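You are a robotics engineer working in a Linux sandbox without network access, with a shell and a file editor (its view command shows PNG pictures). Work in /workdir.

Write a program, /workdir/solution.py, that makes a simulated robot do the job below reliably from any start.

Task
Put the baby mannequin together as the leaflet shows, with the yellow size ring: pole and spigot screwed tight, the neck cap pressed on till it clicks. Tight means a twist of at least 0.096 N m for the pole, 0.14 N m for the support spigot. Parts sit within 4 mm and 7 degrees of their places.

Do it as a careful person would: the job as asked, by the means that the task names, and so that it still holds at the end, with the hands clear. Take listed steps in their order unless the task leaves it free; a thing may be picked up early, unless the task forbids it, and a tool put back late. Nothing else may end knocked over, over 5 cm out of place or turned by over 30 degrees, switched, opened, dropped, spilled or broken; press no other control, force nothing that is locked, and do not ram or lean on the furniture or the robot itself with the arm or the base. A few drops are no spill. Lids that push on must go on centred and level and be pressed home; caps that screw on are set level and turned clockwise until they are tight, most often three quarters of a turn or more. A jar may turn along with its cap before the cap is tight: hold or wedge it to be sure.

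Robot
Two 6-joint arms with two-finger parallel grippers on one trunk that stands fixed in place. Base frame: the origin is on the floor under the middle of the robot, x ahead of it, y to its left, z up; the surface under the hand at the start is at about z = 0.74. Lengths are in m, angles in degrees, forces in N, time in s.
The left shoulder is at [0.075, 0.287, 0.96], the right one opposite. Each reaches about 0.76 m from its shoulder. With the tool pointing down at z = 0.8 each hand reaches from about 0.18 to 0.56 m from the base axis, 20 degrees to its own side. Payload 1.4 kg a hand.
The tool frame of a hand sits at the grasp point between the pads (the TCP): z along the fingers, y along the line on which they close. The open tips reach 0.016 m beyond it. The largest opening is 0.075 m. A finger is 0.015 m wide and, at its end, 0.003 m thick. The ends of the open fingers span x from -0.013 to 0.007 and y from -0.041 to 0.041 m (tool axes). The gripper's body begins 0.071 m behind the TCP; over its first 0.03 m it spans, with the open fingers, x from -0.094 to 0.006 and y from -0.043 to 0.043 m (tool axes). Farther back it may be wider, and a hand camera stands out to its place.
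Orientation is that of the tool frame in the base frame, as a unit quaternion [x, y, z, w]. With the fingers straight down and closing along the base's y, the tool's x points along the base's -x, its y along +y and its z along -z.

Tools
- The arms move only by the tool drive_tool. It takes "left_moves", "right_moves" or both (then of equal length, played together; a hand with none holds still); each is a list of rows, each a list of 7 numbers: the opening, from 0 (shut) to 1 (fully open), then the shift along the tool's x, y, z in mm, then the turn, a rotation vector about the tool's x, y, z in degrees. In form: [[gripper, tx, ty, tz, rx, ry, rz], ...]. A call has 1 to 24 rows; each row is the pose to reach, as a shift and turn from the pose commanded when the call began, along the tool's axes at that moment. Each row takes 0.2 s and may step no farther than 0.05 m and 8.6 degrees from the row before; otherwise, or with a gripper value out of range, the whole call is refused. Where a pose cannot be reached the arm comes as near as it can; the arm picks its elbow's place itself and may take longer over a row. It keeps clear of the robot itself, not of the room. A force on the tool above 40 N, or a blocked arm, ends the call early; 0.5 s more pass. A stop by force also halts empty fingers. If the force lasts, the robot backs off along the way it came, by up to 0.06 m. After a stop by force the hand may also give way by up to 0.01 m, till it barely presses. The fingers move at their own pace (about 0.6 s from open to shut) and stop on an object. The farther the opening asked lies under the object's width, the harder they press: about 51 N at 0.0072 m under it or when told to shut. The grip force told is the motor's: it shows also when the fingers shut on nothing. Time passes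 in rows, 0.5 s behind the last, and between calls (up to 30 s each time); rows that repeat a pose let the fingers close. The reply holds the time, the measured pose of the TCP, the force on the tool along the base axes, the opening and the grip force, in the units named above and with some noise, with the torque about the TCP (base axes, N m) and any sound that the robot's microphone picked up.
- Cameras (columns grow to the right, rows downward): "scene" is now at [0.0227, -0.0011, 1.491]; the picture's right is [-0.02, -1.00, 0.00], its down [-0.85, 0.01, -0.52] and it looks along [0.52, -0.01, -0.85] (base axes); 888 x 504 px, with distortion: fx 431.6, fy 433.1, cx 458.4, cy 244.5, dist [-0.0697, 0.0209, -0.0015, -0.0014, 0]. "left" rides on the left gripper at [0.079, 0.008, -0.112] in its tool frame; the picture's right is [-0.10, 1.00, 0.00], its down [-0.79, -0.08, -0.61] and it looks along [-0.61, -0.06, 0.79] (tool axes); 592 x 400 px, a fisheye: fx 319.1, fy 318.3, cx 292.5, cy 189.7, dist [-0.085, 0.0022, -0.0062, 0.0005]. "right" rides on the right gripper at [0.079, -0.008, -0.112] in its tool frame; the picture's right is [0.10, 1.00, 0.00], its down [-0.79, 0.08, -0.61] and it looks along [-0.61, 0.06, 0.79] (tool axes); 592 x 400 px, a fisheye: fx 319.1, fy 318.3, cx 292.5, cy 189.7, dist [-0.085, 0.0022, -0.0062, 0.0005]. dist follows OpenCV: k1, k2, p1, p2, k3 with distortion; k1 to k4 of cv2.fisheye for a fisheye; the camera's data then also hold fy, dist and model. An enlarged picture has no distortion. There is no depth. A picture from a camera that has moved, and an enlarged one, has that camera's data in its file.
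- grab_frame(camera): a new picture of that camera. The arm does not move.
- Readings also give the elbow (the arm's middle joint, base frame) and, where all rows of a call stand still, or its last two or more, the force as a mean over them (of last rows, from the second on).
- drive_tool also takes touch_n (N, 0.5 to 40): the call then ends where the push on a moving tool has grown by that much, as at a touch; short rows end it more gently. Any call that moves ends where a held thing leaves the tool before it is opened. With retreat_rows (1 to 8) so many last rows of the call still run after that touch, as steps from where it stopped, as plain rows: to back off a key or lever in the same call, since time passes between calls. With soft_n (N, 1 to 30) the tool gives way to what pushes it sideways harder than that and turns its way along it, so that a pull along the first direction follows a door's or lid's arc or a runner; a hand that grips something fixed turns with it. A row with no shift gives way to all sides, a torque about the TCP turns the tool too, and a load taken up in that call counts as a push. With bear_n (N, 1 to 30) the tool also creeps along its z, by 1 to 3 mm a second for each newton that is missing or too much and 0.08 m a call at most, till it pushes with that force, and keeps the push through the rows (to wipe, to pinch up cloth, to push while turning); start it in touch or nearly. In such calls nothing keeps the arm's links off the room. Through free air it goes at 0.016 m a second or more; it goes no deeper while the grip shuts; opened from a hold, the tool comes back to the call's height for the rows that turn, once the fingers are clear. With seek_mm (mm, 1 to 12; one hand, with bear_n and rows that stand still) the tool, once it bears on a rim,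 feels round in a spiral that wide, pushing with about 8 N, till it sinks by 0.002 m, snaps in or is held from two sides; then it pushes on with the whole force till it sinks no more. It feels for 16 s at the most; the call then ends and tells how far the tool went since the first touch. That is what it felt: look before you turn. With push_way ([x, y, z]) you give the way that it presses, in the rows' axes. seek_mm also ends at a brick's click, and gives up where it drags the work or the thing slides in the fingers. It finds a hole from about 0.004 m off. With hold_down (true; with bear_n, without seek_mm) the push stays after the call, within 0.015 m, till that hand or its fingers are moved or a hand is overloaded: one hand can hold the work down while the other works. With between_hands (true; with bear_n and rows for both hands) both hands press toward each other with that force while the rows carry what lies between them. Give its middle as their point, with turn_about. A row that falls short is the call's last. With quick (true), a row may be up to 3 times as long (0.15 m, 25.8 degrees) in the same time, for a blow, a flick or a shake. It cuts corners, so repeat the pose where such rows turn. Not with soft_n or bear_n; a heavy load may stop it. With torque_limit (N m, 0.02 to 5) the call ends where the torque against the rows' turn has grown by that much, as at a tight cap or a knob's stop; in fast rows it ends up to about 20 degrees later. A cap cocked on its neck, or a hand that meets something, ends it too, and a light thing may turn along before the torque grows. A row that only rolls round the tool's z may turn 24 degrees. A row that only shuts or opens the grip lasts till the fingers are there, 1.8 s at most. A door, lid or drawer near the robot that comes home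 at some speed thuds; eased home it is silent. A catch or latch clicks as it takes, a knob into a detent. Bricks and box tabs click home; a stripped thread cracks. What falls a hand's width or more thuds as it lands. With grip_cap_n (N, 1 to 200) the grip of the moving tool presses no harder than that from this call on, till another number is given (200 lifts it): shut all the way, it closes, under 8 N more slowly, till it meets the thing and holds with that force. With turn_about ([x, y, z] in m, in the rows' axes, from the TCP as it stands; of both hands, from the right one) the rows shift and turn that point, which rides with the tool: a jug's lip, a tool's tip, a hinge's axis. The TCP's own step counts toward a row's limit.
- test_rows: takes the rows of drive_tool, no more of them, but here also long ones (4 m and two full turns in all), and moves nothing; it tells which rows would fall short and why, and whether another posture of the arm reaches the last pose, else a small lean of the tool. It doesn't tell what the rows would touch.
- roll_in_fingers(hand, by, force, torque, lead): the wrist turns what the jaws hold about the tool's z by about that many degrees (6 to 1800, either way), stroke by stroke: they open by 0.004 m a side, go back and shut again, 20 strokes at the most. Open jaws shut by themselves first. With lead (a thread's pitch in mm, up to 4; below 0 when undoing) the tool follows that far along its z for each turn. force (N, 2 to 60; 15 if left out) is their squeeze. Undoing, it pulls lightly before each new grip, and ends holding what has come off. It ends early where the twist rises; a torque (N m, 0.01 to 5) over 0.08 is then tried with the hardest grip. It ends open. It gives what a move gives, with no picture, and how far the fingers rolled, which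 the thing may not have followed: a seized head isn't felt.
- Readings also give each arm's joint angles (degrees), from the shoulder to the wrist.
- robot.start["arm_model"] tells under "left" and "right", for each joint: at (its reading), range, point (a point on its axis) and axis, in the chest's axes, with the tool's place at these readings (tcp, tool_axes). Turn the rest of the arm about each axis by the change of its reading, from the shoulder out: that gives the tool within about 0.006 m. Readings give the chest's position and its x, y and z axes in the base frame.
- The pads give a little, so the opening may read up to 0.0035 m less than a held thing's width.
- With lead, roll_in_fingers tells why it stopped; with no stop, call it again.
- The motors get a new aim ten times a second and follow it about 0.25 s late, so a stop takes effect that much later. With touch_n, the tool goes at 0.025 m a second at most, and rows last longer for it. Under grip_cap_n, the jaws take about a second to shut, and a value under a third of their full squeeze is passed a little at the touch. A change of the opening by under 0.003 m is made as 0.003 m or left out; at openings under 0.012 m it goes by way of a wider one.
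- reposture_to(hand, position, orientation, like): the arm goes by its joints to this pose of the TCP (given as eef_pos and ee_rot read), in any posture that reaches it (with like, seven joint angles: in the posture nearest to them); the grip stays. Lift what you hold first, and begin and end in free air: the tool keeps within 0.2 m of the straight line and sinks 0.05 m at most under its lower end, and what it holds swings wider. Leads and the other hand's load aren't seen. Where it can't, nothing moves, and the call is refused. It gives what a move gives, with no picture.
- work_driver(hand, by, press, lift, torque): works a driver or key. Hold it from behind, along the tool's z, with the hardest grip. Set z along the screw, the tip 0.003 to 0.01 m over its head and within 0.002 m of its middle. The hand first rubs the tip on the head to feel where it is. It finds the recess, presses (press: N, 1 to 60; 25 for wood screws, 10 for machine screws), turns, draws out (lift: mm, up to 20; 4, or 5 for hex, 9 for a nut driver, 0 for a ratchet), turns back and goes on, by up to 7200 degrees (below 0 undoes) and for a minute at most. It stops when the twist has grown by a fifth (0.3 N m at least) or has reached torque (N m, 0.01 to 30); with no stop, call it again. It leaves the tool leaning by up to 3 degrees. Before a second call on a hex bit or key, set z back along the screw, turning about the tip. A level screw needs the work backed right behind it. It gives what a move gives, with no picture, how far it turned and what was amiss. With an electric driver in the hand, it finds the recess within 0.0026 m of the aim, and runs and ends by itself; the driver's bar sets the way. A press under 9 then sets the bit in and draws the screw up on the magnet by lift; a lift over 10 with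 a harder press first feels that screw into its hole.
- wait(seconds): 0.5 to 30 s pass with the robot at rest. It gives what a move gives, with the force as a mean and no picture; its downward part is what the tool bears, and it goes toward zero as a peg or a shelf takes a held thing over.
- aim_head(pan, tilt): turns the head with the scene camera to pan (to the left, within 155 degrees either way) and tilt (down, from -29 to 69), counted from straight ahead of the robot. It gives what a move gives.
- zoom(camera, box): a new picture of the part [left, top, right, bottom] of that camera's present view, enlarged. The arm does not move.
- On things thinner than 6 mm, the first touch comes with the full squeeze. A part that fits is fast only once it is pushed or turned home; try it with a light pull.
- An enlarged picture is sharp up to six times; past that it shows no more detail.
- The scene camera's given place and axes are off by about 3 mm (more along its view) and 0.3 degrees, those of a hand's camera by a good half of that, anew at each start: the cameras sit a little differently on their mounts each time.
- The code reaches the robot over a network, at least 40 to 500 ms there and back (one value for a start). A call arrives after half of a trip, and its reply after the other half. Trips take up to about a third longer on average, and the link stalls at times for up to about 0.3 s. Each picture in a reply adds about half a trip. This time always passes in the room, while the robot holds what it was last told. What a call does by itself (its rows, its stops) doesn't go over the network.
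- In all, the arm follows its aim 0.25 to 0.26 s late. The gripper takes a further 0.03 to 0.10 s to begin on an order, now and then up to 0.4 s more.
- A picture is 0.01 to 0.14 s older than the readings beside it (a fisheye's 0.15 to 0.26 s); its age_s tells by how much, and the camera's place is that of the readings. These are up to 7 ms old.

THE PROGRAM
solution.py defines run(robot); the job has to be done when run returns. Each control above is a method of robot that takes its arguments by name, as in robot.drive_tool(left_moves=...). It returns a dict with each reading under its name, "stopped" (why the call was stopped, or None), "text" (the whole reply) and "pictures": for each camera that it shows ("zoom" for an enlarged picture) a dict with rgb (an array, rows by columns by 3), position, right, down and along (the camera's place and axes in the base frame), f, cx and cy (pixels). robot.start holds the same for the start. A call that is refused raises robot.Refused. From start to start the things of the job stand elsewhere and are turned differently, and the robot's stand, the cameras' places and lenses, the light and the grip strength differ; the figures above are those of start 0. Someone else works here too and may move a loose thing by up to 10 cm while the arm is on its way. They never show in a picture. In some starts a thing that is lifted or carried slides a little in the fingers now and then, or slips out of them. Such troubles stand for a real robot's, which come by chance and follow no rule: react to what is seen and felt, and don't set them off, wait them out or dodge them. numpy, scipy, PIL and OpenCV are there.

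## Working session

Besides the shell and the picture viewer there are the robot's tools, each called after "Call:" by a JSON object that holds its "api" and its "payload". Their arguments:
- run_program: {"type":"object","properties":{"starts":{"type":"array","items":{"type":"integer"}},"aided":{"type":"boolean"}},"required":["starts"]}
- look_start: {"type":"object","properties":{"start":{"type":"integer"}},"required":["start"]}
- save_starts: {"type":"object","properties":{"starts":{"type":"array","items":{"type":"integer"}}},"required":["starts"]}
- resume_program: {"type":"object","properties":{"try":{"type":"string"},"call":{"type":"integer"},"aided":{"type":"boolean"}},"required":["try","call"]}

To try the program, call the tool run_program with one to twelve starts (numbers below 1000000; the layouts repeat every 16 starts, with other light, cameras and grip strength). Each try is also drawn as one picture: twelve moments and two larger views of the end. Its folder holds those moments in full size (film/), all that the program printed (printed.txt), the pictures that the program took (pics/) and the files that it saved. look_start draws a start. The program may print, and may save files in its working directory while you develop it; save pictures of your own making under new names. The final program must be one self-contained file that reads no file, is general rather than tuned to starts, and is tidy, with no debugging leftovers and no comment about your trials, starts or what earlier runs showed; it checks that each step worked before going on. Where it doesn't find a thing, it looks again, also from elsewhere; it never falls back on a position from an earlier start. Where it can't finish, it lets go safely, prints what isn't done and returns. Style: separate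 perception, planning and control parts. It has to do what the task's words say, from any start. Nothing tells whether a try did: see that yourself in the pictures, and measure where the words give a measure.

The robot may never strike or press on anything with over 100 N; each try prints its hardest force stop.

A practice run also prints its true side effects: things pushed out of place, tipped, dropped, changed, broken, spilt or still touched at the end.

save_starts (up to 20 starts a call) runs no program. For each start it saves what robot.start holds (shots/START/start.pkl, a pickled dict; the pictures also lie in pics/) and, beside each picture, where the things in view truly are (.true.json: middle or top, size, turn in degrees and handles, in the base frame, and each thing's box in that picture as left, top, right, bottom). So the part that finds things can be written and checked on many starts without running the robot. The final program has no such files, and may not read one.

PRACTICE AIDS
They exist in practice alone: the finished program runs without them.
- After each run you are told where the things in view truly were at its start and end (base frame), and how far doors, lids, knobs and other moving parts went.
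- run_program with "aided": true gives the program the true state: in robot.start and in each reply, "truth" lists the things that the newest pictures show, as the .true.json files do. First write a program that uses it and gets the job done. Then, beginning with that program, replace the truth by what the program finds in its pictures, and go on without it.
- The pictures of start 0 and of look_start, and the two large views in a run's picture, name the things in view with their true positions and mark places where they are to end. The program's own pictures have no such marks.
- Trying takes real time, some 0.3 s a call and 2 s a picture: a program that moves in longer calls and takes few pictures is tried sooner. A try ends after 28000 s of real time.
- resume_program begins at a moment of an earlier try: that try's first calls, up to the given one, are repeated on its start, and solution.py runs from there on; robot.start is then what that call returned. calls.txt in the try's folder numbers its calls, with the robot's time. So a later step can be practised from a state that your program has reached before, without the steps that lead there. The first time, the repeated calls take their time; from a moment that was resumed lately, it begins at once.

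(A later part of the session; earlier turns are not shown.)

```bash
cd /workdir; wc -l src/*.py; cat dev/build.sh
```

```text
   119 src/00_head.py
   115 src/10_shapes.py
    86 src/15_parts.py
    27 src/16_rests.py
    94 src/18_kin.py
   317 src/20_fit.py
   206 src/45_hand.py
   283 src/46_find.py
   279 src/47_cell.py
   179 src/50_room.py
   103 src/52_grasps.py
    45 src/53_joints.py
   523 src/55_plans.py
   197 src/60_motion.py
   195 src/65_insert.py
   292 src/70_skills.py
   192 src/80_job.py
  3252 total
#!/bin/bash
# dev/build.sh [experiment.py]: solution.py = src + harness (+ experiment);  dev/build.sh final: src without the dev lines
cd /workdir
if [ "$1" = final ]; then cat src/*.py | grep -v -E '^\s*(note|report|mark|heard|gaps|planned|stage)\(' > solution.py
else cat src/*.py dev/harness.py $1 > solution.py; fi
python -c "import ast;ast.parse(open('solution.py').read())"
```

```bash
cd /workdir; export OMP_NUM_THREADS=1 OPENBLAS_NUM_THREADS=1; cat dev/surveys.py; dev/build.sh final; awk 'length>120' solution.py | wc -l; python dev/lint.py; diff final_040.py solution.py
```

```text
# replays the surveys of runs with the present src; prints what is missing or wrong
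import sys;sys.path.insert(0,'/workdir/dev')
import replay as R
from replay import *
import lib
lib.note=lambda *a:None
for D in sys.argv[1:]:
    job=replay(os.path.basename(D));c=job.cell;t0=time.time();tr=[t for t in c.robot.start['truth'] if t['name'] in NAMES];first=[]
    old=c.seek
    def seek(v):
        r=old(v);first.append(list(c.things));return r
    c.seek=seek;end='ok'
    try: job.survey()
    except Diverged as e: end=f'div{e}'
    def bad(things,lim):
        out=[]
        for b in things:
            e=err(b,tr);nums=[abs(float(x)) for x in __import__('re').findall(r'-?\d+',e)]
            if nums and (nums[0]>lim or nums[1]>lim/2 or nums[2]>lim) or not nums and b.name not in('leaflet','holder'): out.append(f'{b.name} {e} {(b.middle()*1e3).astype(int)} {np.round(b.marks,2)}')
        return out
    print(os.path.basename(D),end,len(first),'miss1',list((Counter(c.LARGE+c.SMALL)-Counter(b.name for b in first[0])).elements()),'bad1',bad(first[0],30),'MISS',c.missing(),'BAD',bad(c.things,12),round(time.time()-t0),flush=True)
0
unknown attrs ['Refused', 'grab_frame', 'zoom']
unused []
38c38
< MISHAPS = (Trouble, ValueError)
---
> MISHAPS = (Trouble, ValueError, IndexError)
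1060a1061
>         self.on_top = np.zeros(len(pixels), bool)
1068a1070,1076
>         self.material[self.ruffled(tones[:, 1])] = TABLE
> 
>     def ruffled(self, brightness):
>         """The spots where a level black face does not look smooth: dark things on it show by nothing else."""
>         faces = (self.on_top & (self.material == BLACK)).astype(np.uint8).reshape(self.size[::-1])
>         steps = cv2.morphologyEx(brightness.reshape(faces.shape), cv2.MORPH_GRADIENT, disc(5))
>         return (cv2.erode(faces, disc(7)) * steps > 0.3).ravel()
1074a1083
>         self.on_top[nearer] = (body.shape.normals[face[nearer]] @ back[:3, 2] > 0.95) & (body not in self.view.screens)
1133,1134c1142,1143
<     def _seeds(self, shape, count):
<         """Points at table level, and the eyes that see the shape's main colour there."""
---
>     def _seeds(self, shape, count, perched):
>         """Points at table level or on top of things, and the eyes that see the shape's main colour there."""
1137c1146
<             spots = np.flatnonzero(e.on_table & (e.ground[:, 0] < 0.95))
---
>             spots = np.flatnonzero(e.on_top if perched else e.on_table & (e.ground[:, 0] < 0.95))
1139c1148,1149
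<             rows.append(np.c_[e.ground[spots], np.tile(e.eye, (len(spots), 1))])
---
>             points = e.eye + e.rays[spots] * e.depth[spots, None] if perched else e.ground[spots]
>             rows.append(np.c_[points, np.tile(e.eye, (len(spots), 1))])
1165,1166c1175,1176
<     def guesses(self, name, tilted):
<         """The poses that explain the most: as the thing usually rests, or tilted anyhow."""
---
>     def guesses(self, name, tilted, perched=False):
>         """The poses that explain the most: as the thing usually rests or tilted anyhow, low or perched on another."""
1168,1169c1178,1179
<         relief = cv2.erode(self.table.relief(self.known), disc(3))
<         middles, eyes = self._seeds(shape, 3000 if tilted else 1500)
---
>         relief = cv2.erode(self.table.relief(self.known, 1.0 if perched else 0.02), disc(3))
>         middles, eyes = self._seeds(shape, 3000 if tilted else 1500, perched)
1212c1222
<         while names and failures < 3:
---
>         while names and failures < 4:
1216c1226
<                 offers += [self.judge(name, T, tilted) for T in self.guesses(name, tilted)]
---
>                 offers += [self.judge(name, T, tilted) for T in self.guesses(name, tilted, failures == 3)]
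2039,2042c2049,2051
<         self.tried = []
<         random = np.random.default_rng(0)
<         self.in_air = poses(Rotation.random(12000, random).as_matrix(),
<                             random.uniform((0.33, -0.4, 0.86), (0.55, 0.4, 1.15), (12000, 3)))
---
>         self.tried, self.random = [], np.random.default_rng(0)
>         self.in_air = poses(Rotation.random(12000, self.random).as_matrix(),
>                             self.random.uniform((0.33, -0.4, 0.86), (0.55, 0.4, 1.15), (12000, 3)))
2300c2309
<         random, offers = np.random.default_rng(len(views)), []
---
>         random, offers = self.random, []
3039c3048
<     TRIES = 10
---
>     NEEDED, TRIES = ("foot",) + ORDER, 10
3046a3056,3064
>     @contextlib.contextmanager
>     def attempt(self, what):
>         """If the step within does not work out, says so and leaves both hands empty and parked."""
>         try:
>             yield
>         except MISHAPS as trouble:
>             print(f"The {what}: {trouble}.")
>             self.recover()
> 
3057,3060c3075,3079
<                 handling.travel_to(hand, q + hand.bias(q))
<                 mounted = mounted or cell.find_mount(hand)
<                 views.append(cell.locate(hand))
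<             handling.park(hand)
---
>                 with self.attempt("survey"):
>                     handling.park(cell.other(hand))
>                     handling.travel_to(hand, q + hand.bias(q))
>                     mounted = mounted or cell.find_mount(hand)
>                     views.append(cell.locate(hand))
3062c3081,3083
<         self.explore(views, ORDER + ("foot",))
---
>         with self.attempt("survey"):
>             handling.park(*cell.hands)
>             self.explore(views, self.NEEDED)
3082c3103
<         if closely or cell.strays(cell.overview(800.0)) or set(ORDER) & set(cell.missing()):
---
>         if closely or cell.strays(cell.overview(800.0)) or set(self.NEEDED) & set(cell.missing()):
3159c3180
<     def do(self, name, count, attempt):
---
>     def do(self, name, count, tries):
3165c3186
<             if name == "cover" and attempt < self.TRIES / 2:
---
>             if name == "cover" and tries < self.TRIES / 2:
3180c3201
<             try:
---
>             with self.attempt(step[0]):
3184,3186d3204
<             except MISHAPS as trouble:
<                 print(f"The {step[0]}: {trouble}.")
<                 self.recover()
```

```bash
cd /workdir; for s in 042_start135 042_start139 042_start140 039_start113 036_start107 036_start108; do echo == $s; grep -n -i 'pole' runs/$s/out.txt | head -4 | cut -c1-260; done; sed -n 1,283p src/46_find.py
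```

```text
== 042_start135
1:  seek 1 ['<neck [ 470 -292  761] y-149 t0 err [ 5.1 -0.9  0.5] t0>', '<arm [556 -28 764] y28 t102 err [2.3 0.4 3.1] t101>', '<cap [ 567 -229  753] y102 t0 err [5.5 0.4 0.4] t0>', '<yellow [ 739 -131  749] y28 t0 err [6.3 0.9 0. ] t0>', '<blue [ 522 -140  74
10:  seek 9 ['<arm [556 -28 764] y28 t102 err [4.7 0.4 0.8] t101>', '<spigot [ 456 -130  752] y-81 t95 err [5.2 0.3 0.9] t95>', '<arm [640  27 764] y-96 t95 err [5.  1.2 0.9] t95>', '<pole [391 188 749] y-110 t90 err [ 8.2 11.3  0.1] t90>']
12:set aside pole
13:plan pole @47 cpu40 1.98 ['l w18 t20'] True [483  28 750]
== 042_start139
10:  seek 9 ['<arm [449 -72 763] y101 t99 err [3.9 0.4 1.7] t98>', '<spigot [ 582 -396  752] y-52 t95 err [ 6.6 -0.8  0.8] t96>', '<arm [ 603 -130  763] y-128 t99 err [5.1 1.1 1.7] t98>', '<pole [ 660 -271  749] y-139 t90 err [ 5.9 -0.3  0. ] t90>']
43:===== pole1 @96 sim 171 real 432 cpu 66
44:plan pole @103 cpu67 1.8 ['r w18 t45'] True [387   9 768]
46:  reconsider [0.0, -0.0, 0.0, 0.0, 0.0, 0.0, 0.0, 0.0, 0.0, 0.0, 0.0] 0.69 [0.0, 0.0] <pole [ 660 -271  749] y-139 t90 err [ 5.8 -0.2  0.1] t90> <pole [ 660 -271  749] y-139 t90 err [5.5 0.1 0.1] t90>
== 042_start140
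1:  seek 1 ['<yellow [585  86 749] y-106 t0 err [-4.2  3.1  0. ] t0>', '<neck [ 391 -253  761] y-157 t0 err [-4.8  2.5  0.5] t0>', '<cap [ 572 -244  753] y-123 t0 err [-4.5  2.1  0.4] t0>', '<arm [513 -78 761] y26 t77 err [-9.2  3.2  5.4] t79>', '<spigot [358 
10:  seek 9 ['<arm [513 -78 761] y26 t77 err [-5.6  2.4  1.4] t76>', '<spigot [358 284 752] y118 t95 err [-5.1  4.4  1. ] t94>', '<arm [ 566 -169  766] y-51 t73 err [-5.1  2.5  0.7] t74>', '<pole [ 507 -200  749] y-158 t90 err [ 8.  11.7 14.9] t61>']
50:===== pole1 @120 sim 206 real 488 cpu 59
72:plan pole @164 cpu79 0.76 ['r w18 t0'] True [479 177 767]
== 039_start113
1:  seek 1 ['<cap [ 556 -229  753] y14 t0 err [7.3 1.7 0.4] t0>', '<neck [ 332 -286  761] y-158 t0 err [6.1 0.7 0.5] t0>', '<arm [467 -27 761] y-62 t82 err [4.1 2.2 2.3] t86>', '<blue [ 422 -190  749] y-90 t0 err [6.2 0.8 0. ] t0>', '<cover [286 180 746] y14 t
10:  seek 9 ['<arm [467 -27 761] y-62 t82 err [5.1 2.  1.7] t83>', '<spigot [ 451 -260  752] y-93 t95 err [6.7 0.4 0.8] t95>', '<pole [407  26 749] y-80 t90 err [4.9 2.1 0.4] t91>', '<arm [ 617 -104  772] y0 t74 err [ 6.6  2.2 -0.3] t75>']
40:===== pole1 @103 sim 186 real 438 cpu 59
41:plan pole @112 cpu62 7.34 ['r w18 t15'] False [ 420 -142  750]
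== 036_start107
10:  seek 9 ['<arm [ 603 -130  763] y-128 t99 err [ 3.5 -0.4  1.8] t99>', '<spigot [ 582 -396  752] y-52 t95 err [ 4.  -2.   0.8] t95>', '<arm [449 -72 763] y101 t99 err [ 2.8 -0.4  1.7] t98>', '<pole [ 660 -271  749] y-139 t90 err [10.4  7.2  1.5] t94>']
38:===== pole1 @88 sim 175 real 376 cpu 65
39:plan pole @97 cpu67 7.49 ['r w18 t41'] False [350 147 750]
41:  reconsider [0.0, -0.0, 0.0, 0.0, 0.0, 0.0, 0.0, 0.0, 0.0, 0.0, 0.0, 0.0, 0.0, 0.0] 0.0 [0.0, 0.0] <pole [ 660 -271  749] y-139 t90 err [10.4  7.1  1.5] t94> <pole [ 660 -271  749] y-139 t90 err [10.6  6.4  2. ] t94>
== 036_start108
1:  seek 1 ['<yellow [585  86 749] y-106 t0 err [-5.6 -1.2  0. ] t0>', '<neck [ 391 -253  761] y-157 t0 err [-5.3 -2.5  0.5] t0>', '<cap [ 572 -244  753] y-123 t0 err [-5.  -2.6  0.4] t0>', '<blue [473 -82 749] y-90 t0 err [-5.9 -1.7  0. ] t0>', '<spigot [358 
10:  seek 9 ['<arm [513 -78 761] y26 t77 err [-6.9 -2.1  2.3] t77>', '<spigot [358 284 752] y118 t95 err [-7.1 -0.4  0.9] t95>', '<arm [ 566 -169  766] y-51 t73 err [-5.3 -2.2  0.5] t71>', '<pole [ 507 -200  749] y-158 t90 err [-4.2 -1.8  5.7] t102>']
54:===== pole1 @137 sim 208 real 415 cpu 80
69:plan pole @172 cpu112 0.94 ['r w18 t35'] True [476 173 767]


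# ======================================================================================
# Perception: finding the things
# ======================================================================================

# For each material, the range of warmth, brightness and greenness in which it shows, the table's being zero.
LOOKS = np.array([[(-0.15, 0.14), (-1.3, 0.6), (-0.1, 0.1)], [(0.41, 0.68), (-1.2, 0.9), (-0.04, 0.12)],
                  [(0.93, 1.8), (-1.2, 0.5), (-0.12, 0.14)], [(0.7, 2.6), (-1.2, 0.8), (0.17, 0.9)],
                  [(-1.2, -0.21), (-1.6, 0.2), (-0.25, 0.02)], [(0.7, 1.0), (-0.7, 0.6), (-0.04, 0.15)],
                  [(0.15, 0.42), (-3, -0.15), (-0.08, 0.05)], [(0.14, 0.41), (-1.3, 1.2), (-0.06, 0.05)],
                  [(0.27, 0.48), (-0.3, 0.9), (-0.05, 0.05)], [(9, 9), (9, 9), (9, 9)]], np.float32)
BLUR = np.array([0.07, 0.25, 0.04], np.float32)
# How far glare widens these ranges downward and upward.
GLARE = np.array([(0.2, 0, 0), (0, 0, 0.1)], np.float32)
# How much less warm each material may look in deep shade.
SHADE = np.outer([0, 0.16, 0, 0, 0, 0, 0.06, 0, 0, 0], (1, 0, 0)).astype(np.float32)
# How well a spot counts as explained by each material, whatever it looks like.
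CREDIT = np.array([0, 0.4, 0.4, 0.4, 0.4, 0.4, 0.4, 0.6, 0.9, 0.75])


def disc(cells):
    return cv2.getStructuringElement(cv2.MORPH_ELLIPSE, (int(cells) | 1,) * 2)


class Table:
    """A map of the table's top: how far in from its edge each spot is, and where clutter lies."""
    CELL, SIZE, CORNER = 0.004, (350, 500), np.array([0.0, -1.0])

    def __init__(self, view):
        spots = np.moveaxis(np.indices(self.SIZE), 0, -1) * self.CELL + self.CORNER
        self.points = np.dstack([spots, np.full(self.SIZE, TABLE_Z)])
        tones = view.sample(view.project(self.points))[..., :3]
        middle = (np.abs(spots - (0.55, 0)) < (0.2, 0.45)).all(-1)
        plain = (np.abs(tones - np.median(tones[middle], 0)) < (0.13, 0.7, 0.06)).all(-1).astype(np.uint8)
        _, patches, sizes, _ = cv2.connectedComponentsWithStats(cv2.morphologyEx(plain, cv2.MORPH_OPEN, disc(7)))
        large = (patches > 0) & (sizes[patches, cv2.CC_STAT_AREA] * self.CELL ** 2 > 0.008)
        top = cv2.fillConvexPoly(np.zeros_like(plain), cv2.convexHull(cv2.findNonZero(large.astype(np.uint8))), 1)
        self.inside = self.CELL * np.subtract(*(cv2.distanceTransform(m, cv2.DIST_L2, 5) for m in (top, 1 - top)))
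        self.clutter = np.zeros(self.SIZE, bool)

    def index(self, points):
        cells = ((points[..., :2] - self.CORNER) / self.CELL).round().astype(int)
        return tuple(np.moveaxis(cells.clip(0, np.array(self.SIZE) - 1), -1, 0))

    def mark_clutter(self, evidence):
        """Takes for clutter the unknown patches in a view that are wider than any small part."""
        spots, shown = evidence.spots(self.points)
        strange = shown & np.isinf(evidence.depth[spots]) & (evidence.likeness[spots, TABLE] < 0.4)
        cores = cv2.erode((strange | (self.inside < 0.01)).astype(np.uint8), disc(0.1 / self.CELL))
        self.clutter = cv2.dilate(cores & (self.inside > 0.02), disc(0.13 / self.CELL)) > 0

    def relief(self, bodies, highest=0.02):
        """The height of the table and of the things on it, as far as these are flat."""
        heights = np.full(self.SIZE, TABLE_Z)
        for body in bodies:
            if body.name in FLAT or highest > 0.02:
                points = apply(body.world(), cloud(body.shape))
                points = points[points[:, 2] < TABLE_Z + highest]
                np.maximum.at(heights, self.index(points), points[:, 2])
        return heights

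    def unknown_heights(self):
        """How high things of unknown shape may reach: on the clutter and beside the table."""
        beside = (self.inside < 0.02) & (self.points[..., 0] > self.points[self.inside > 0, 0].min() + 0.09)
        return np.where(beside & (self.inside < -0.01), TABLE_Z + 0.12, (self.clutter | beside) * (TABLE_Z + 0.04))

    def spare(self, bodies):
        """How far each spot is from these things, from the clutter and from the edge."""
        free = (self.relief(bodies, 1.0) == TABLE_Z) & ~self.clutter
        return np.minimum(self.CELL * cv2.distanceTransform(free.astype(np.uint8), cv2.DIST_L2, 5), self.inside + 0.01)

    def hideouts(self, search):
        """Points of the table where a thing may lie that a search has not found."""
        unknown = (self.inside > 0.01) & ~self.clutter & (self.relief(search.known, 1.0) == TABLE_Z)
        for evidence in search.evidence:
            spots, shown = evidence.spots(self.points)
            unknown &= ~(shown & np.isinf(evidence.depth[spots]) & (evidence.likeness[spots, TABLE] > 0.6))
        unknown = cv2.erode((unknown & (self.points[..., 0] < 0.78)).astype(np.uint8), disc(3)) > 0
        return self.points[unknown] + UP * 0.01


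class Evidence:
    """What each spot of a view looks like, and how well the things known so far explain it."""

    def __init__(self, view, table, known):
        self.view, self.eye, self.step = view, view.eye(), max(2, int(view.f[0] / 450))
        self.size = view.size // self.step
        whole = view.tones[:self.size[1] * self.step, :self.size[0] * self.step]
        tones = cv2.resize(whole, self.size.tolist(), interpolation=cv2.INTER_AREA).reshape(-1, 4)
        pixels = np.indices(self.size[::-1])[::-1].reshape(2, -1).T * self.step + (self.step - 1) / 2
        self.rays = view.rays(pixels)
        self.ground = self.eye + self.rays * ((TABLE_Z - self.eye[2]) / np.minimum(self.rays[:, 2:], -1e-3))
        cells = table.index(self.ground)
        self.on_table = (table.inside[cells] > 0.006) & ~table.clutter[cells] & view.shows(pixels)
        self.depth, self.material = np.full(len(pixels), np.inf), np.where(self.on_table, TABLE, OTHER)
        self.on_top = np.zeros(len(pixels), bool)
        for body in view.screens + list(known):
            self.add(body)
        bare = tones[self.material == TABLE, :3] if (self.material == TABLE).any() else tones[:, :3]
        glare, tones = tones[:, 3:], tones[:, :3] - np.median(bare, 0)
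        shade = (tones[:, 1:2] / -0.7).clip(0, 1)
        margins = (np.minimum(tones - low + glare * GLARE[0] + shade * cooling, high - tones + glare * GLARE[1])
                   for (low, high), cooling in zip(LOOKS.transpose(0, 2, 1), SHADE))
        self.likeness = np.stack([(margin / BLUR + 0.5).clip(0, 1).prod(1) for margin in margins], 1)
        self.material[self.ruffled(tones[:, 1])] = TABLE

    def ruffled(self, brightness):
        """The spots where a level black face does not look smooth: dark things on it show by nothing else."""
        faces = (self.on_top & (self.material == BLACK)).astype(np.uint8).reshape(self.size[::-1])
        steps = cv2.morphologyEx(brightness.reshape(faces.shape), cv2.MORPH_GRADIENT, disc(5))
        return (cv2.erode(faces, disc(7)) * steps > 0.3).ravel()

    def add(self, body):
        back = inv(body.world())
        depth, face = body.shape.cast(apply(back, self.eye), self.rays @ back[:3, :3].T)
        nearer = depth < self.depth
        self.depth[nearer], self.material[nearer] = depth[nearer], body.shape.material[face[nearer]]
        self.on_top[nearer] = (body.shape.normals[face[nearer]] @ back[:3, 2] > 0.95) & (body not in self.view.screens)

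    def spots(self, points):
        pixels = self.view.project(points)
        shown = self.view.shows(pixels, self.step)
        column, row = np.moveaxis((pixels * shown[..., None] + 0.5).astype(int) // self.step, -1, 0)
        return row * self.size[0] + column, shown

    def surplus(self, spots, material):
        """How much better a material would explain these spots than what is thought to be there."""
        present = self.material[spots]
        return self.likeness[spots, material] - np.maximum(self.likeness[spots, present], CREDIT[present])

    def weigh(self, points, areas, material):
        """For each set of points, the area by which they explain the view better, and the area that shows."""
        (spots, shown), depth = self.spots(points), norm(points - self.eye)
        areas = (((self.eye - points) * areas).sum(-1) / depth).clip(0) * (shown & (depth < self.depth[spots]))
        return (areas * self.surplus(spots, material)).sum(1), areas.sum(1)


@functools.cache
def sample_of(shape, count=220):
    """Points on the outside of a shape, their areas as vectors, and their materials; the shape shows an area of 1."""
    points, faces = shape.surface(count)
    seen = np.zeros(count, bool)
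    for way in unit(np.array(list(itertools.product((-1, 0.1, 1), repeat=3)))):
        eye = shape.centre + way
        seen |= shape.cast(eye, unit(points - eye))[0] > norm(points - eye) - 1e-4
    return points[seen], shape.normals[faces[seen]] * 4 / seen.sum(), shape.material[faces[seen]]


# A guess after its fit: its rank, the share of its outline that was found, the area it explains, and if that will do.
Offer = namedtuple("Offer", "worth support gain convincing body")


class Search:
    """Looks in some views for things that the known ones do not explain."""

    def __init__(self, views, table, known):
        self.views, self.table, self.known = views, table, list(known)
        self.evidence = [Evidence(view, table, known) for view in views]
        self.random, self.rejected = np.random.default_rng(len(views)), []

    def weigh(self, shape, T):
        if len(T) > 200:
            return np.concatenate([self.weigh(shape, part) for part in np.array_split(T, len(T) // 200 + 1)], 1)
        points, areas, material = sample_of(shape)
        points, areas = (a @ np.swapaxes(T[:, :3, :3], 1, 2) for a in (points, areas))
        return np.sum([e.weigh(points + T[:, None, :3, 3], areas, material) for e in self.evidence], 0)

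    def _settle(self, shape, R, middles, relief, eyes):
        """Poses with these axes that slide along their lines of sight till they rest on something."""
        spokes = (sample_of(shape)[0] - shape.centre).astype(np.float32) @ np.swapaxes(R, 1, 2).astype(np.float32)
        for _ in range(2):
            points = middles[:, None].astype(np.float32) + spokes
            clearance = (points[..., 2] - relief[self.table.index(points)]).min(1)
            middles = middles - (middles - eyes) * (clearance / (middles - eyes)[:, 2])[:, None]
        return poses(R, middles - R @ shape.centre)

    def _seeds(self, shape, count, perched):
        """Points at table level or on top of things, and the eyes that see the shape's main colour there."""
        material, rows = np.bincount(shape.material, shape.areas).argmax(), []
        for e in self.evidence:
            spots = np.flatnonzero(e.on_top if perched else e.on_table & (e.ground[:, 0] < 0.95))
            spots = spots[e.surplus(spots, material) > 0.45]
            points = e.eye + e.rays[spots] * e.depth[spots, None] if perched else e.ground[spots]
            rows.append(np.c_[points, np.tile(e.eye, (len(spots), 1))])
        rows = np.concatenate(rows)
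        return np.hsplit(self.random.choice(rows, count) if len(rows) else rows, 2)

    def _likelihood(self, name, T):
        """How likely a thing is to rest in these poses: on the table, low, and not where it was sought in vain."""
        shape = SHAPES[name]
        middles = T[:, :3, :3] @ shape.centre + T[:, :3, 3]
        raised = (middles[:, 2] - apply(RESTS[name][0], shape.centre)[2]).clip(0) / shape.radius
        vain = np.reshape([o.body.middle() for o in self.rejected if o.body.name == name and o.support < 0.35], (-1, 3))
        barren = (cdist(middles, vain) < 1.2 * shape.radius).any(1)
        return (self.table.inside[self.table.index(middles)] > -0.008) / (1 + 0.25 * raised + 2 * barren)

    @staticmethod
    def _distinct(name, T, worth, count, apart):
        """The best poses, but none that differs little from a better one, and not all at one place."""
        shape, ways, R = SHAPES[name], SYMMETRY.get(name, 0), T[:, :3, :3]
        facing = R[:, :, 0] if ways == 1 else (R[:, :, 0, None] * R[:, None, :, 0]).reshape(-1, 9) * (ways > 0)
        marks = np.c_[(R @ shape.centre + T[:, :3, 3]) / shape.radius, R[:, :, 2], facing]
        worth, keep = worth.copy(), []
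        while worth.max() > 0 and len(keep) < count:
            keep.append(worth.argmax())
            gaps = marks - marks[keep[-1]]
            worth *= (norm(gaps) > apart) * np.where(norm(gaps[:, :3]) < 1.5, 1 - 1.2 / count, 1)
        return keep

    def guesses(self, name, tilted, perched=False):
        """The poses that explain the most: as the thing usually rests or tilted anyhow, low or perched on another."""
        shape, random = SHAPES[name], self.random
        relief = cv2.erode(self.table.relief(self.known, 1.0 if perched else 0.02), disc(3))
        middles, eyes = self._seeds(shape, 3000 if tilted else 1500, perched)
        scatter = random.normal(0, 0.5 * shape.radius, middles.shape) * random.random((len(middles), 1))
        middles = middles + scatter * (1, 1, 0)
        rests = random.choice(np.array(RESTS[name])[:, :3, :3], len(middles))
        R = rotations(UP, random.uniform(0, 2 * np.pi, len(middles))) @ rests
        if tilted and len(R):
            R[::2] = Rotation.random(len(R[::2]), random).as_matrix()
            R[1::8] = rotations(UP, random.uniform(0, 2 * np.pi, len(R[1::8])))
        T, worth = np.zeros((0, 4, 4)), np.zeros(0)
        for size, count in zip(np.geomspace(1, 0.05, 20), np.geomspace(200, 30, 20)):
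            if not len(R):
                return []
            tries = self._settle(shape, R, middles, relief, eyes)
            T, worth = np.r_[T, tries], np.r_[worth, self.weigh(shape, tries)[0] * self._likelihood(name, tries)]
            keep = self._distinct(name, T, worth, count, (0.2 if tilted else 0.03) + size / 2)
            T, worth, eyes, copies = T[keep], worth[keep], self.evidence[0].eye, np.repeat(T[keep], 6, 0)
            turns = random.normal(0, 0.4 * size, (len(copies), 3)) * (tilted, tilted, 1)
            R = rotations(EX, turns[:, 0]) @ rotations(EY, turns[:, 1]) @ rotations(UP, turns[:, 2]) @ copies[:, :3, :3]
            middles = copies[:, :3, :3] @ shape.centre + copies[:, :3, 3]
            middles[:, :2] += random.normal(0, 0.3 * size * shape.radius, (len(R), 2))
        keep = self._distinct(name, T, worth, *((12, 0.5) if tilted else (6, 0.06)))
        return [T[k] for k in keep if worth[k] > 0.4 * worth.max()]

    def judge(self, name, T, tilted):
        """Fits a guess to the edges: how good it then is, and the thing."""
        body = Body(name, SHAPES[name], T)
        if tilted:
            body.loosen((4, 4, 2), 8)
        else:
            body.T[2, 3] = TABLE_Z
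            body.loosen((8, 8, 0.2), (0.1, 0.1, 10))
        fit = Fit(self.views, [body], [Prior(body, body.spread)], self.known, max(4 * MM, 0.12 * body.shape.radius), 70)
        body.surface()
        body.spread = fit.spread_of(body) + body.slack() / 16
        gain, shown = self.weigh(body.shape, body.T[None])[:, 0] + 1e-9
        mark(body, fit.support()[0], gain / shown, shown)
        support, likelihood = fit.support()[0], self._likelihood(name, body.T[None])[0]
        enough = 0.3 * min(len(self.views), 3) if tilted else 0.06
        convincing = gain > 0.2 * shown and (gain > enough or support > 0.75 and shown > 0.8)
        return Offer(convincing * support ** 2 * gain / shown ** 0.5 * likelihood, support, gain, convincing, body)

    def gather(self, names, least=0.55):
        """Finds a thing for each name, the surest first, and gives the names that are left."""
        names, failures = list(names), 0
        while names and failures < 4:
            offers, left = [], len(names)
            for name in dict.fromkeys(names):
                tilted = failures > 0 or name in LYING
                offers += [self.judge(name, T, tilted) for T in self.guesses(name, tilted, failures == 3)]
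            passed = set()
            for _, support, gain, convincing, body in sorted(offers, key=lambda offer: -offer.worth):
                if convincing and support > least and body.name in names and body.name not in passed:
                    passed.add(body.name)
                    if self.weigh(body.shape, body.T[None])[0, 0] > 0.75 * gain:
                        names.remove(body.name)
                        self.add(body)
            failures, self.rejected = (failures + 1, self.rejected + offers) if len(names) == left else (0, [])
        return names

    def suspects(self):
        """Points on those rejected guesses that deserve a closer look."""
        offers = sorted(self.rejected, key=lambda offer: -offer.support * offer.gain.clip(0) ** 0.25)[:3]
        return np.reshape([point for o in offers if o.support > 0.35
                           for point in apply(o.body.T, sample_of(o.body.shape)[0][::8])], (-1, 3))

    def add(self, body):
        self.known.append(body)
        for evidence in self.evidence:
            evidence.add(body)
```

```bash
cd /workdir; sed -n 1,45p solution.py; echo ...; sed -n '/^# Control: the job/,$p' solution.py | head -5; tail -190 solution.py; grep -n '^# [A-Z]' solution.py | grep -E 'Perception|Planning|Control|Geometry|Model'
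```

```text
"""Puts the baby mannequin together as its leaflet shows.

Perception fits the things' shapes to the pictures, which also tells where the hands truly are.
Planning chooses the grasps, the stops on the table, the hand-overs and the arms' ways.
Control moves the arms, fits the parts onto each other and screws them tight.
The job takes the leaflet's steps in order, checks each, and does again what has not worked.
"""
import contextlib
import copy
import functools
import itertools
from collections import Counter, namedtuple

import cv2
import numpy as np
from scipy.ndimage import minimum_filter1d
from scipy.sparse.csgraph import dijkstra
from scipy.spatial import cKDTree
from scipy.spatial.distance import cdist
from scipy.spatial.transform import Rotation

TABLE_Z = 0.74
MM = 0.001
DEG = np.pi / 180
EX, EY, UP = np.eye(3)
HANDS = ("left", "right")


class Trouble(Exception):
    """A step did not work out."""


class Stopped(Trouble):
    """The robot ended a move early."""


# What a step may end with: besides troubles, a computation that fails on degenerate data.
MISHAPS = (Trouble, ValueError, IndexError)


# ======================================================================================
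# Geometry
# ======================================================================================

def norm(v):
...
            if self.planner.room(hand).gap(hand.actual(), tool_balls(hand.width)) < 0.015:
                self.back_off(hand)
        self.park(hand)


# ======================================================================================
# The job
# ======================================================================================

class Assembly:
    STEPS = (("cover", 1), ("pole", 1), ("yellow", 1), ("spigot", 1), ("hip", 1), ("waist", 1), ("chest", 1),
             ("arm", 1), ("arm", 2), ("neck", 1), ("cap", 1))
    LOOKOUTS = np.array([(10, 9, 91, 80, 94, -65), (26, 12, 82, 62, 76, -31), (17, 10, 89, 79, 90, 2),
                         (15, 23, 67, 80, 95, 34)]) * DEG
    NEEDED, TRIES = ("foot",) + ORDER, 10

    def __init__(self, robot):
        self.cell = Cell(robot)
        self.planner = Planner(self.cell)
        self.handling = Handling(self.cell, self.planner)
        self.tight, self.spare_place = [], None

    @contextlib.contextmanager
    def attempt(self, what):
        """If the step within does not work out, says so and leaves both hands empty and parked."""
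        try:
            yield
        except MISHAPS as trouble:
            print(f"The {what}: {trouble}.")
            self.recover()

    def survey(self):
        """Finds the things from the head, then from both hands, which also shows how the arms truly stand."""
        cell, handling = self.cell, self.handling
        for drive in handling.drives.values():
            drive.follow([handling.PARKED])
        cell.call("aim_head", pan=8, tilt=56)
        views = [cell.survey()]
        for hand in cell.hands:
            mounted = False
            for q in self.LOOKOUTS:
                with self.attempt("survey"):
                    handling.park(cell.other(hand))
                    handling.travel_to(hand, q + hand.bias(q))
                    mounted = mounted or cell.find_mount(hand)
                    views.append(cell.locate(hand))
        cell.things = [body for body in cell.things if body.name not in LYING]
        with self.attempt("survey"):
            handling.park(*cell.hands)
            self.explore(views, self.NEEDED)
        self.spare_place = next((ring.world() for ring in cell.named("blue")), None)

    def explore(self, views, names):
        """Looks for what is missing, from more and more sides, till all things of these names are found."""
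        cell, handling = self.cell, self.handling
        for look in range(8):
            targets = cell.seek(views)
            if not targets or not set(names) & set(cell.missing()) or look == 7:
                break
            hand, posture = self.planner.vantage(targets[look % len(targets)], views)
            handling.park(cell.other(hand))
            handling.travel_to(hand, posture)
            views.append(cell.locate(hand))
        handling.park(*cell.hands)

    def review(self, name, closely=False):
        """Makes sure where the things are, and above all those of this name."""
        cell = self.cell
        self.handling.park(*cell.hands)
        if closely or cell.strays(cell.overview(800.0)) or set(self.NEEDED) & set(cell.missing()):
            view = cell.overview().freeze()
            for body in cell.strays(view):
                if len(cell.family(body)) > 1:
                    cell.trace(body, [view])
                else:
                    cell.forget(body)
            cell.fallen(view)
            self.explore([view], (name, "foot"))
        if not cell.named("foot"):
            raise Trouble("the foot is not to be seen")

    def place_foot(self):
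        foot = self.cell.named("foot")[0]
        place, in_the_way = self.planner.foot_place(foot)
        for body in in_the_way:
            self.handling.set_aside(body, place[:3, 3])
        if place is not None:
            self.handling.put_down(*self.handling.fetch(foot, [place], exact=False))

    def clear_the_way(self):
        """Moves the parts that would be hard to take once the mannequin has grown."""
        planner = self.planner
        for body in [b for b in self.cell.things if b.name in ORDER[ORDER.index("hip") + 1:]]:
            now, later = (planner.effort(body, rooms) for rooms in (planner.rooms([body]), planner.later_rooms(body)))
            if later > max(planner.HARD, now + 2) or np.isinf(later) and planner.makeshift(body):
                self.handling.set_aside(body)

    def mount(self, name):
        cell, handling, joint = self.cell, self.handling, JOINTS[name]
        host = cell.mounted(joint.host)[0]
        body, goals = self.planner.next_part(name)
        before = host.world()
        hand, goal = handling.fetch(body, goals, joint.rise)
        self.planner.tried.append((hand, goal @ inv(body.T)))
        handling.travel(hand, shift(UP * joint.rise) @ goal @ inv(body.T))
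        insertion = Insertion(handling.drives[hand], self.planner.room(hand), host, inv(before) @ goal)
        insertion.run()
        handling.release(hand, host)
        self.check_seat(body, insertion.seat, hand)

    def check_seat(self, body, seat, hand):
        """Takes a part for loose again if it is seen not to be home."""
        cell, host, height = self.cell, body.parent, body.T[2, 3] - seat[2, 3]
        body.T = seat.copy()
        for member in cell.family(body):
            member.unsettle()
        body.loosen(2, 2.5)
        places = [seat] + [shift(UP * height) @ seat] * bool(height > 4 * MM)
        in_line = cell.align(cell.views_of(body, hand), body, host, places, hand)
        off, askew = norm(apply(body.T - seat, body.shape.centre)), angle(body.T[:3, 2], UP)
        proud = body.T[2, 3] - seat[2, 3] > 3.5 * MM if in_line else off > 5 * MM or askew > 7 * DEG
        if proud and body.name != "cap":
            body.join(None)
            raise Trouble(f"the {body.name} is not home")
        body.T, body.spread = seat, body.slack()

    def screw(self, body):
        cell, handling = self.cell, self.handling
        hand, first, last = self.planner.strokes(body, apply(body.world(), UP * (THREADS[body.name][1] - 2 * MM)))
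        screwing = Screwing(handling.drives[hand], body, first, last)
        handling.park(cell.other(hand))
        handling.drives[hand].grip = screwing.OPENING / OPEN
        handling.travel(hand, screwing.tool(first, 0.05))
        cell.confirm([cell.view(hand), cell.view(hand, body.middle(), 0.1)], [body], [hand], 4 * MM)
        if not screwing.run():
            raise Trouble(f"the {body.name} does not get tight")
        body.T = pose(rot(UP * yaw_of(body.T)), JOINTS[body.name].seat[:3, 3] - UP * TURNS * PITCH)
        self.tight.append(body)

    def undone(self):
        """The steps that are left; the last is to put the spare ring back, if it has been pushed away."""
        steps = [(name, count) for name, count in self.STEPS if len(self.cell.mounted(name)) < count
                 or name in THREADS and self.cell.mounted(name)[0] not in self.tight]
        return steps + [("blue", 1) for ring in self.cell.named("blue") if self.spare_place is not None
                        and norm(apply(ring.world() - self.spare_place, ring.shape.centre)) > 0.04]

    def do(self, name, count, tries):
        self.review(name)
        if name == "blue":
            for ring in self.cell.named(name):
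                self.handling.put_down(*self.handling.fetch(ring, [self.spare_place], exact=False))
        elif len(self.cell.mounted(name)) < count:
            if name == "cover" and tries < self.TRIES / 2:
                self.place_foot()
            if name == "hip":
                self.clear_the_way()
            self.mount(name)
        if name in THREADS:
            self.screw(self.cell.mounted(name)[0])
        self.planner.tried.clear()

    def run(self):
        self.survey()
        tries = Counter()
        while self.undone() and tries[self.undone()[0]] < self.TRIES:
            step = self.undone()[0]
            tries[step] += 1
            with self.attempt(step[0]):
                self.do(*step, tries[step])
                if not self.undone():
                    self.review("blue", closely=True)

    def recover(self):
        """Leaves both hands empty and parked, the empty ones first."""
        for hand in sorted(self.cell.hands, key=lambda hand: hand.load is not None) * 3:
            try:
                if hand.load or not self.handling.parked(hand):
                    self.handling.recover(hand)
            except MISHAPS as trouble:
                print(f"While letting go: {trouble}.")


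def run(robot):
    assembly = Assembly(robot)
    try:
        assembly.run()
    except MISHAPS as trouble:
        print(f"Cannot go on: {trouble}.")
    left = [name for name, _ in assembly.undone()]
    print("Not done: " + ", ".join(left) + "." if left else "The mannequin is put together.")
42:# Geometry
445:# Perception: fitting shapes to the edges in pictures
762:# Perception: where a hand truly is
968:# Perception: finding the things
1250:# Perception: keeping track of the hands and the things
1524:# Planning: clearance and paths
1703:# Planning: how the parts can lie and be held
1806:# Planning: how the parts go together
1851:# Planning: which hand takes a part, how, and by which stops and hand-overs
2371:# Control: moving the arms
2566:# Control: joining the parts
2811:# Control: handling the parts
```

```bash
cd /workdir; cp solution.py final_044.py; rm -rf src_044; cp -r src src_044
```

```text
(no output)
```

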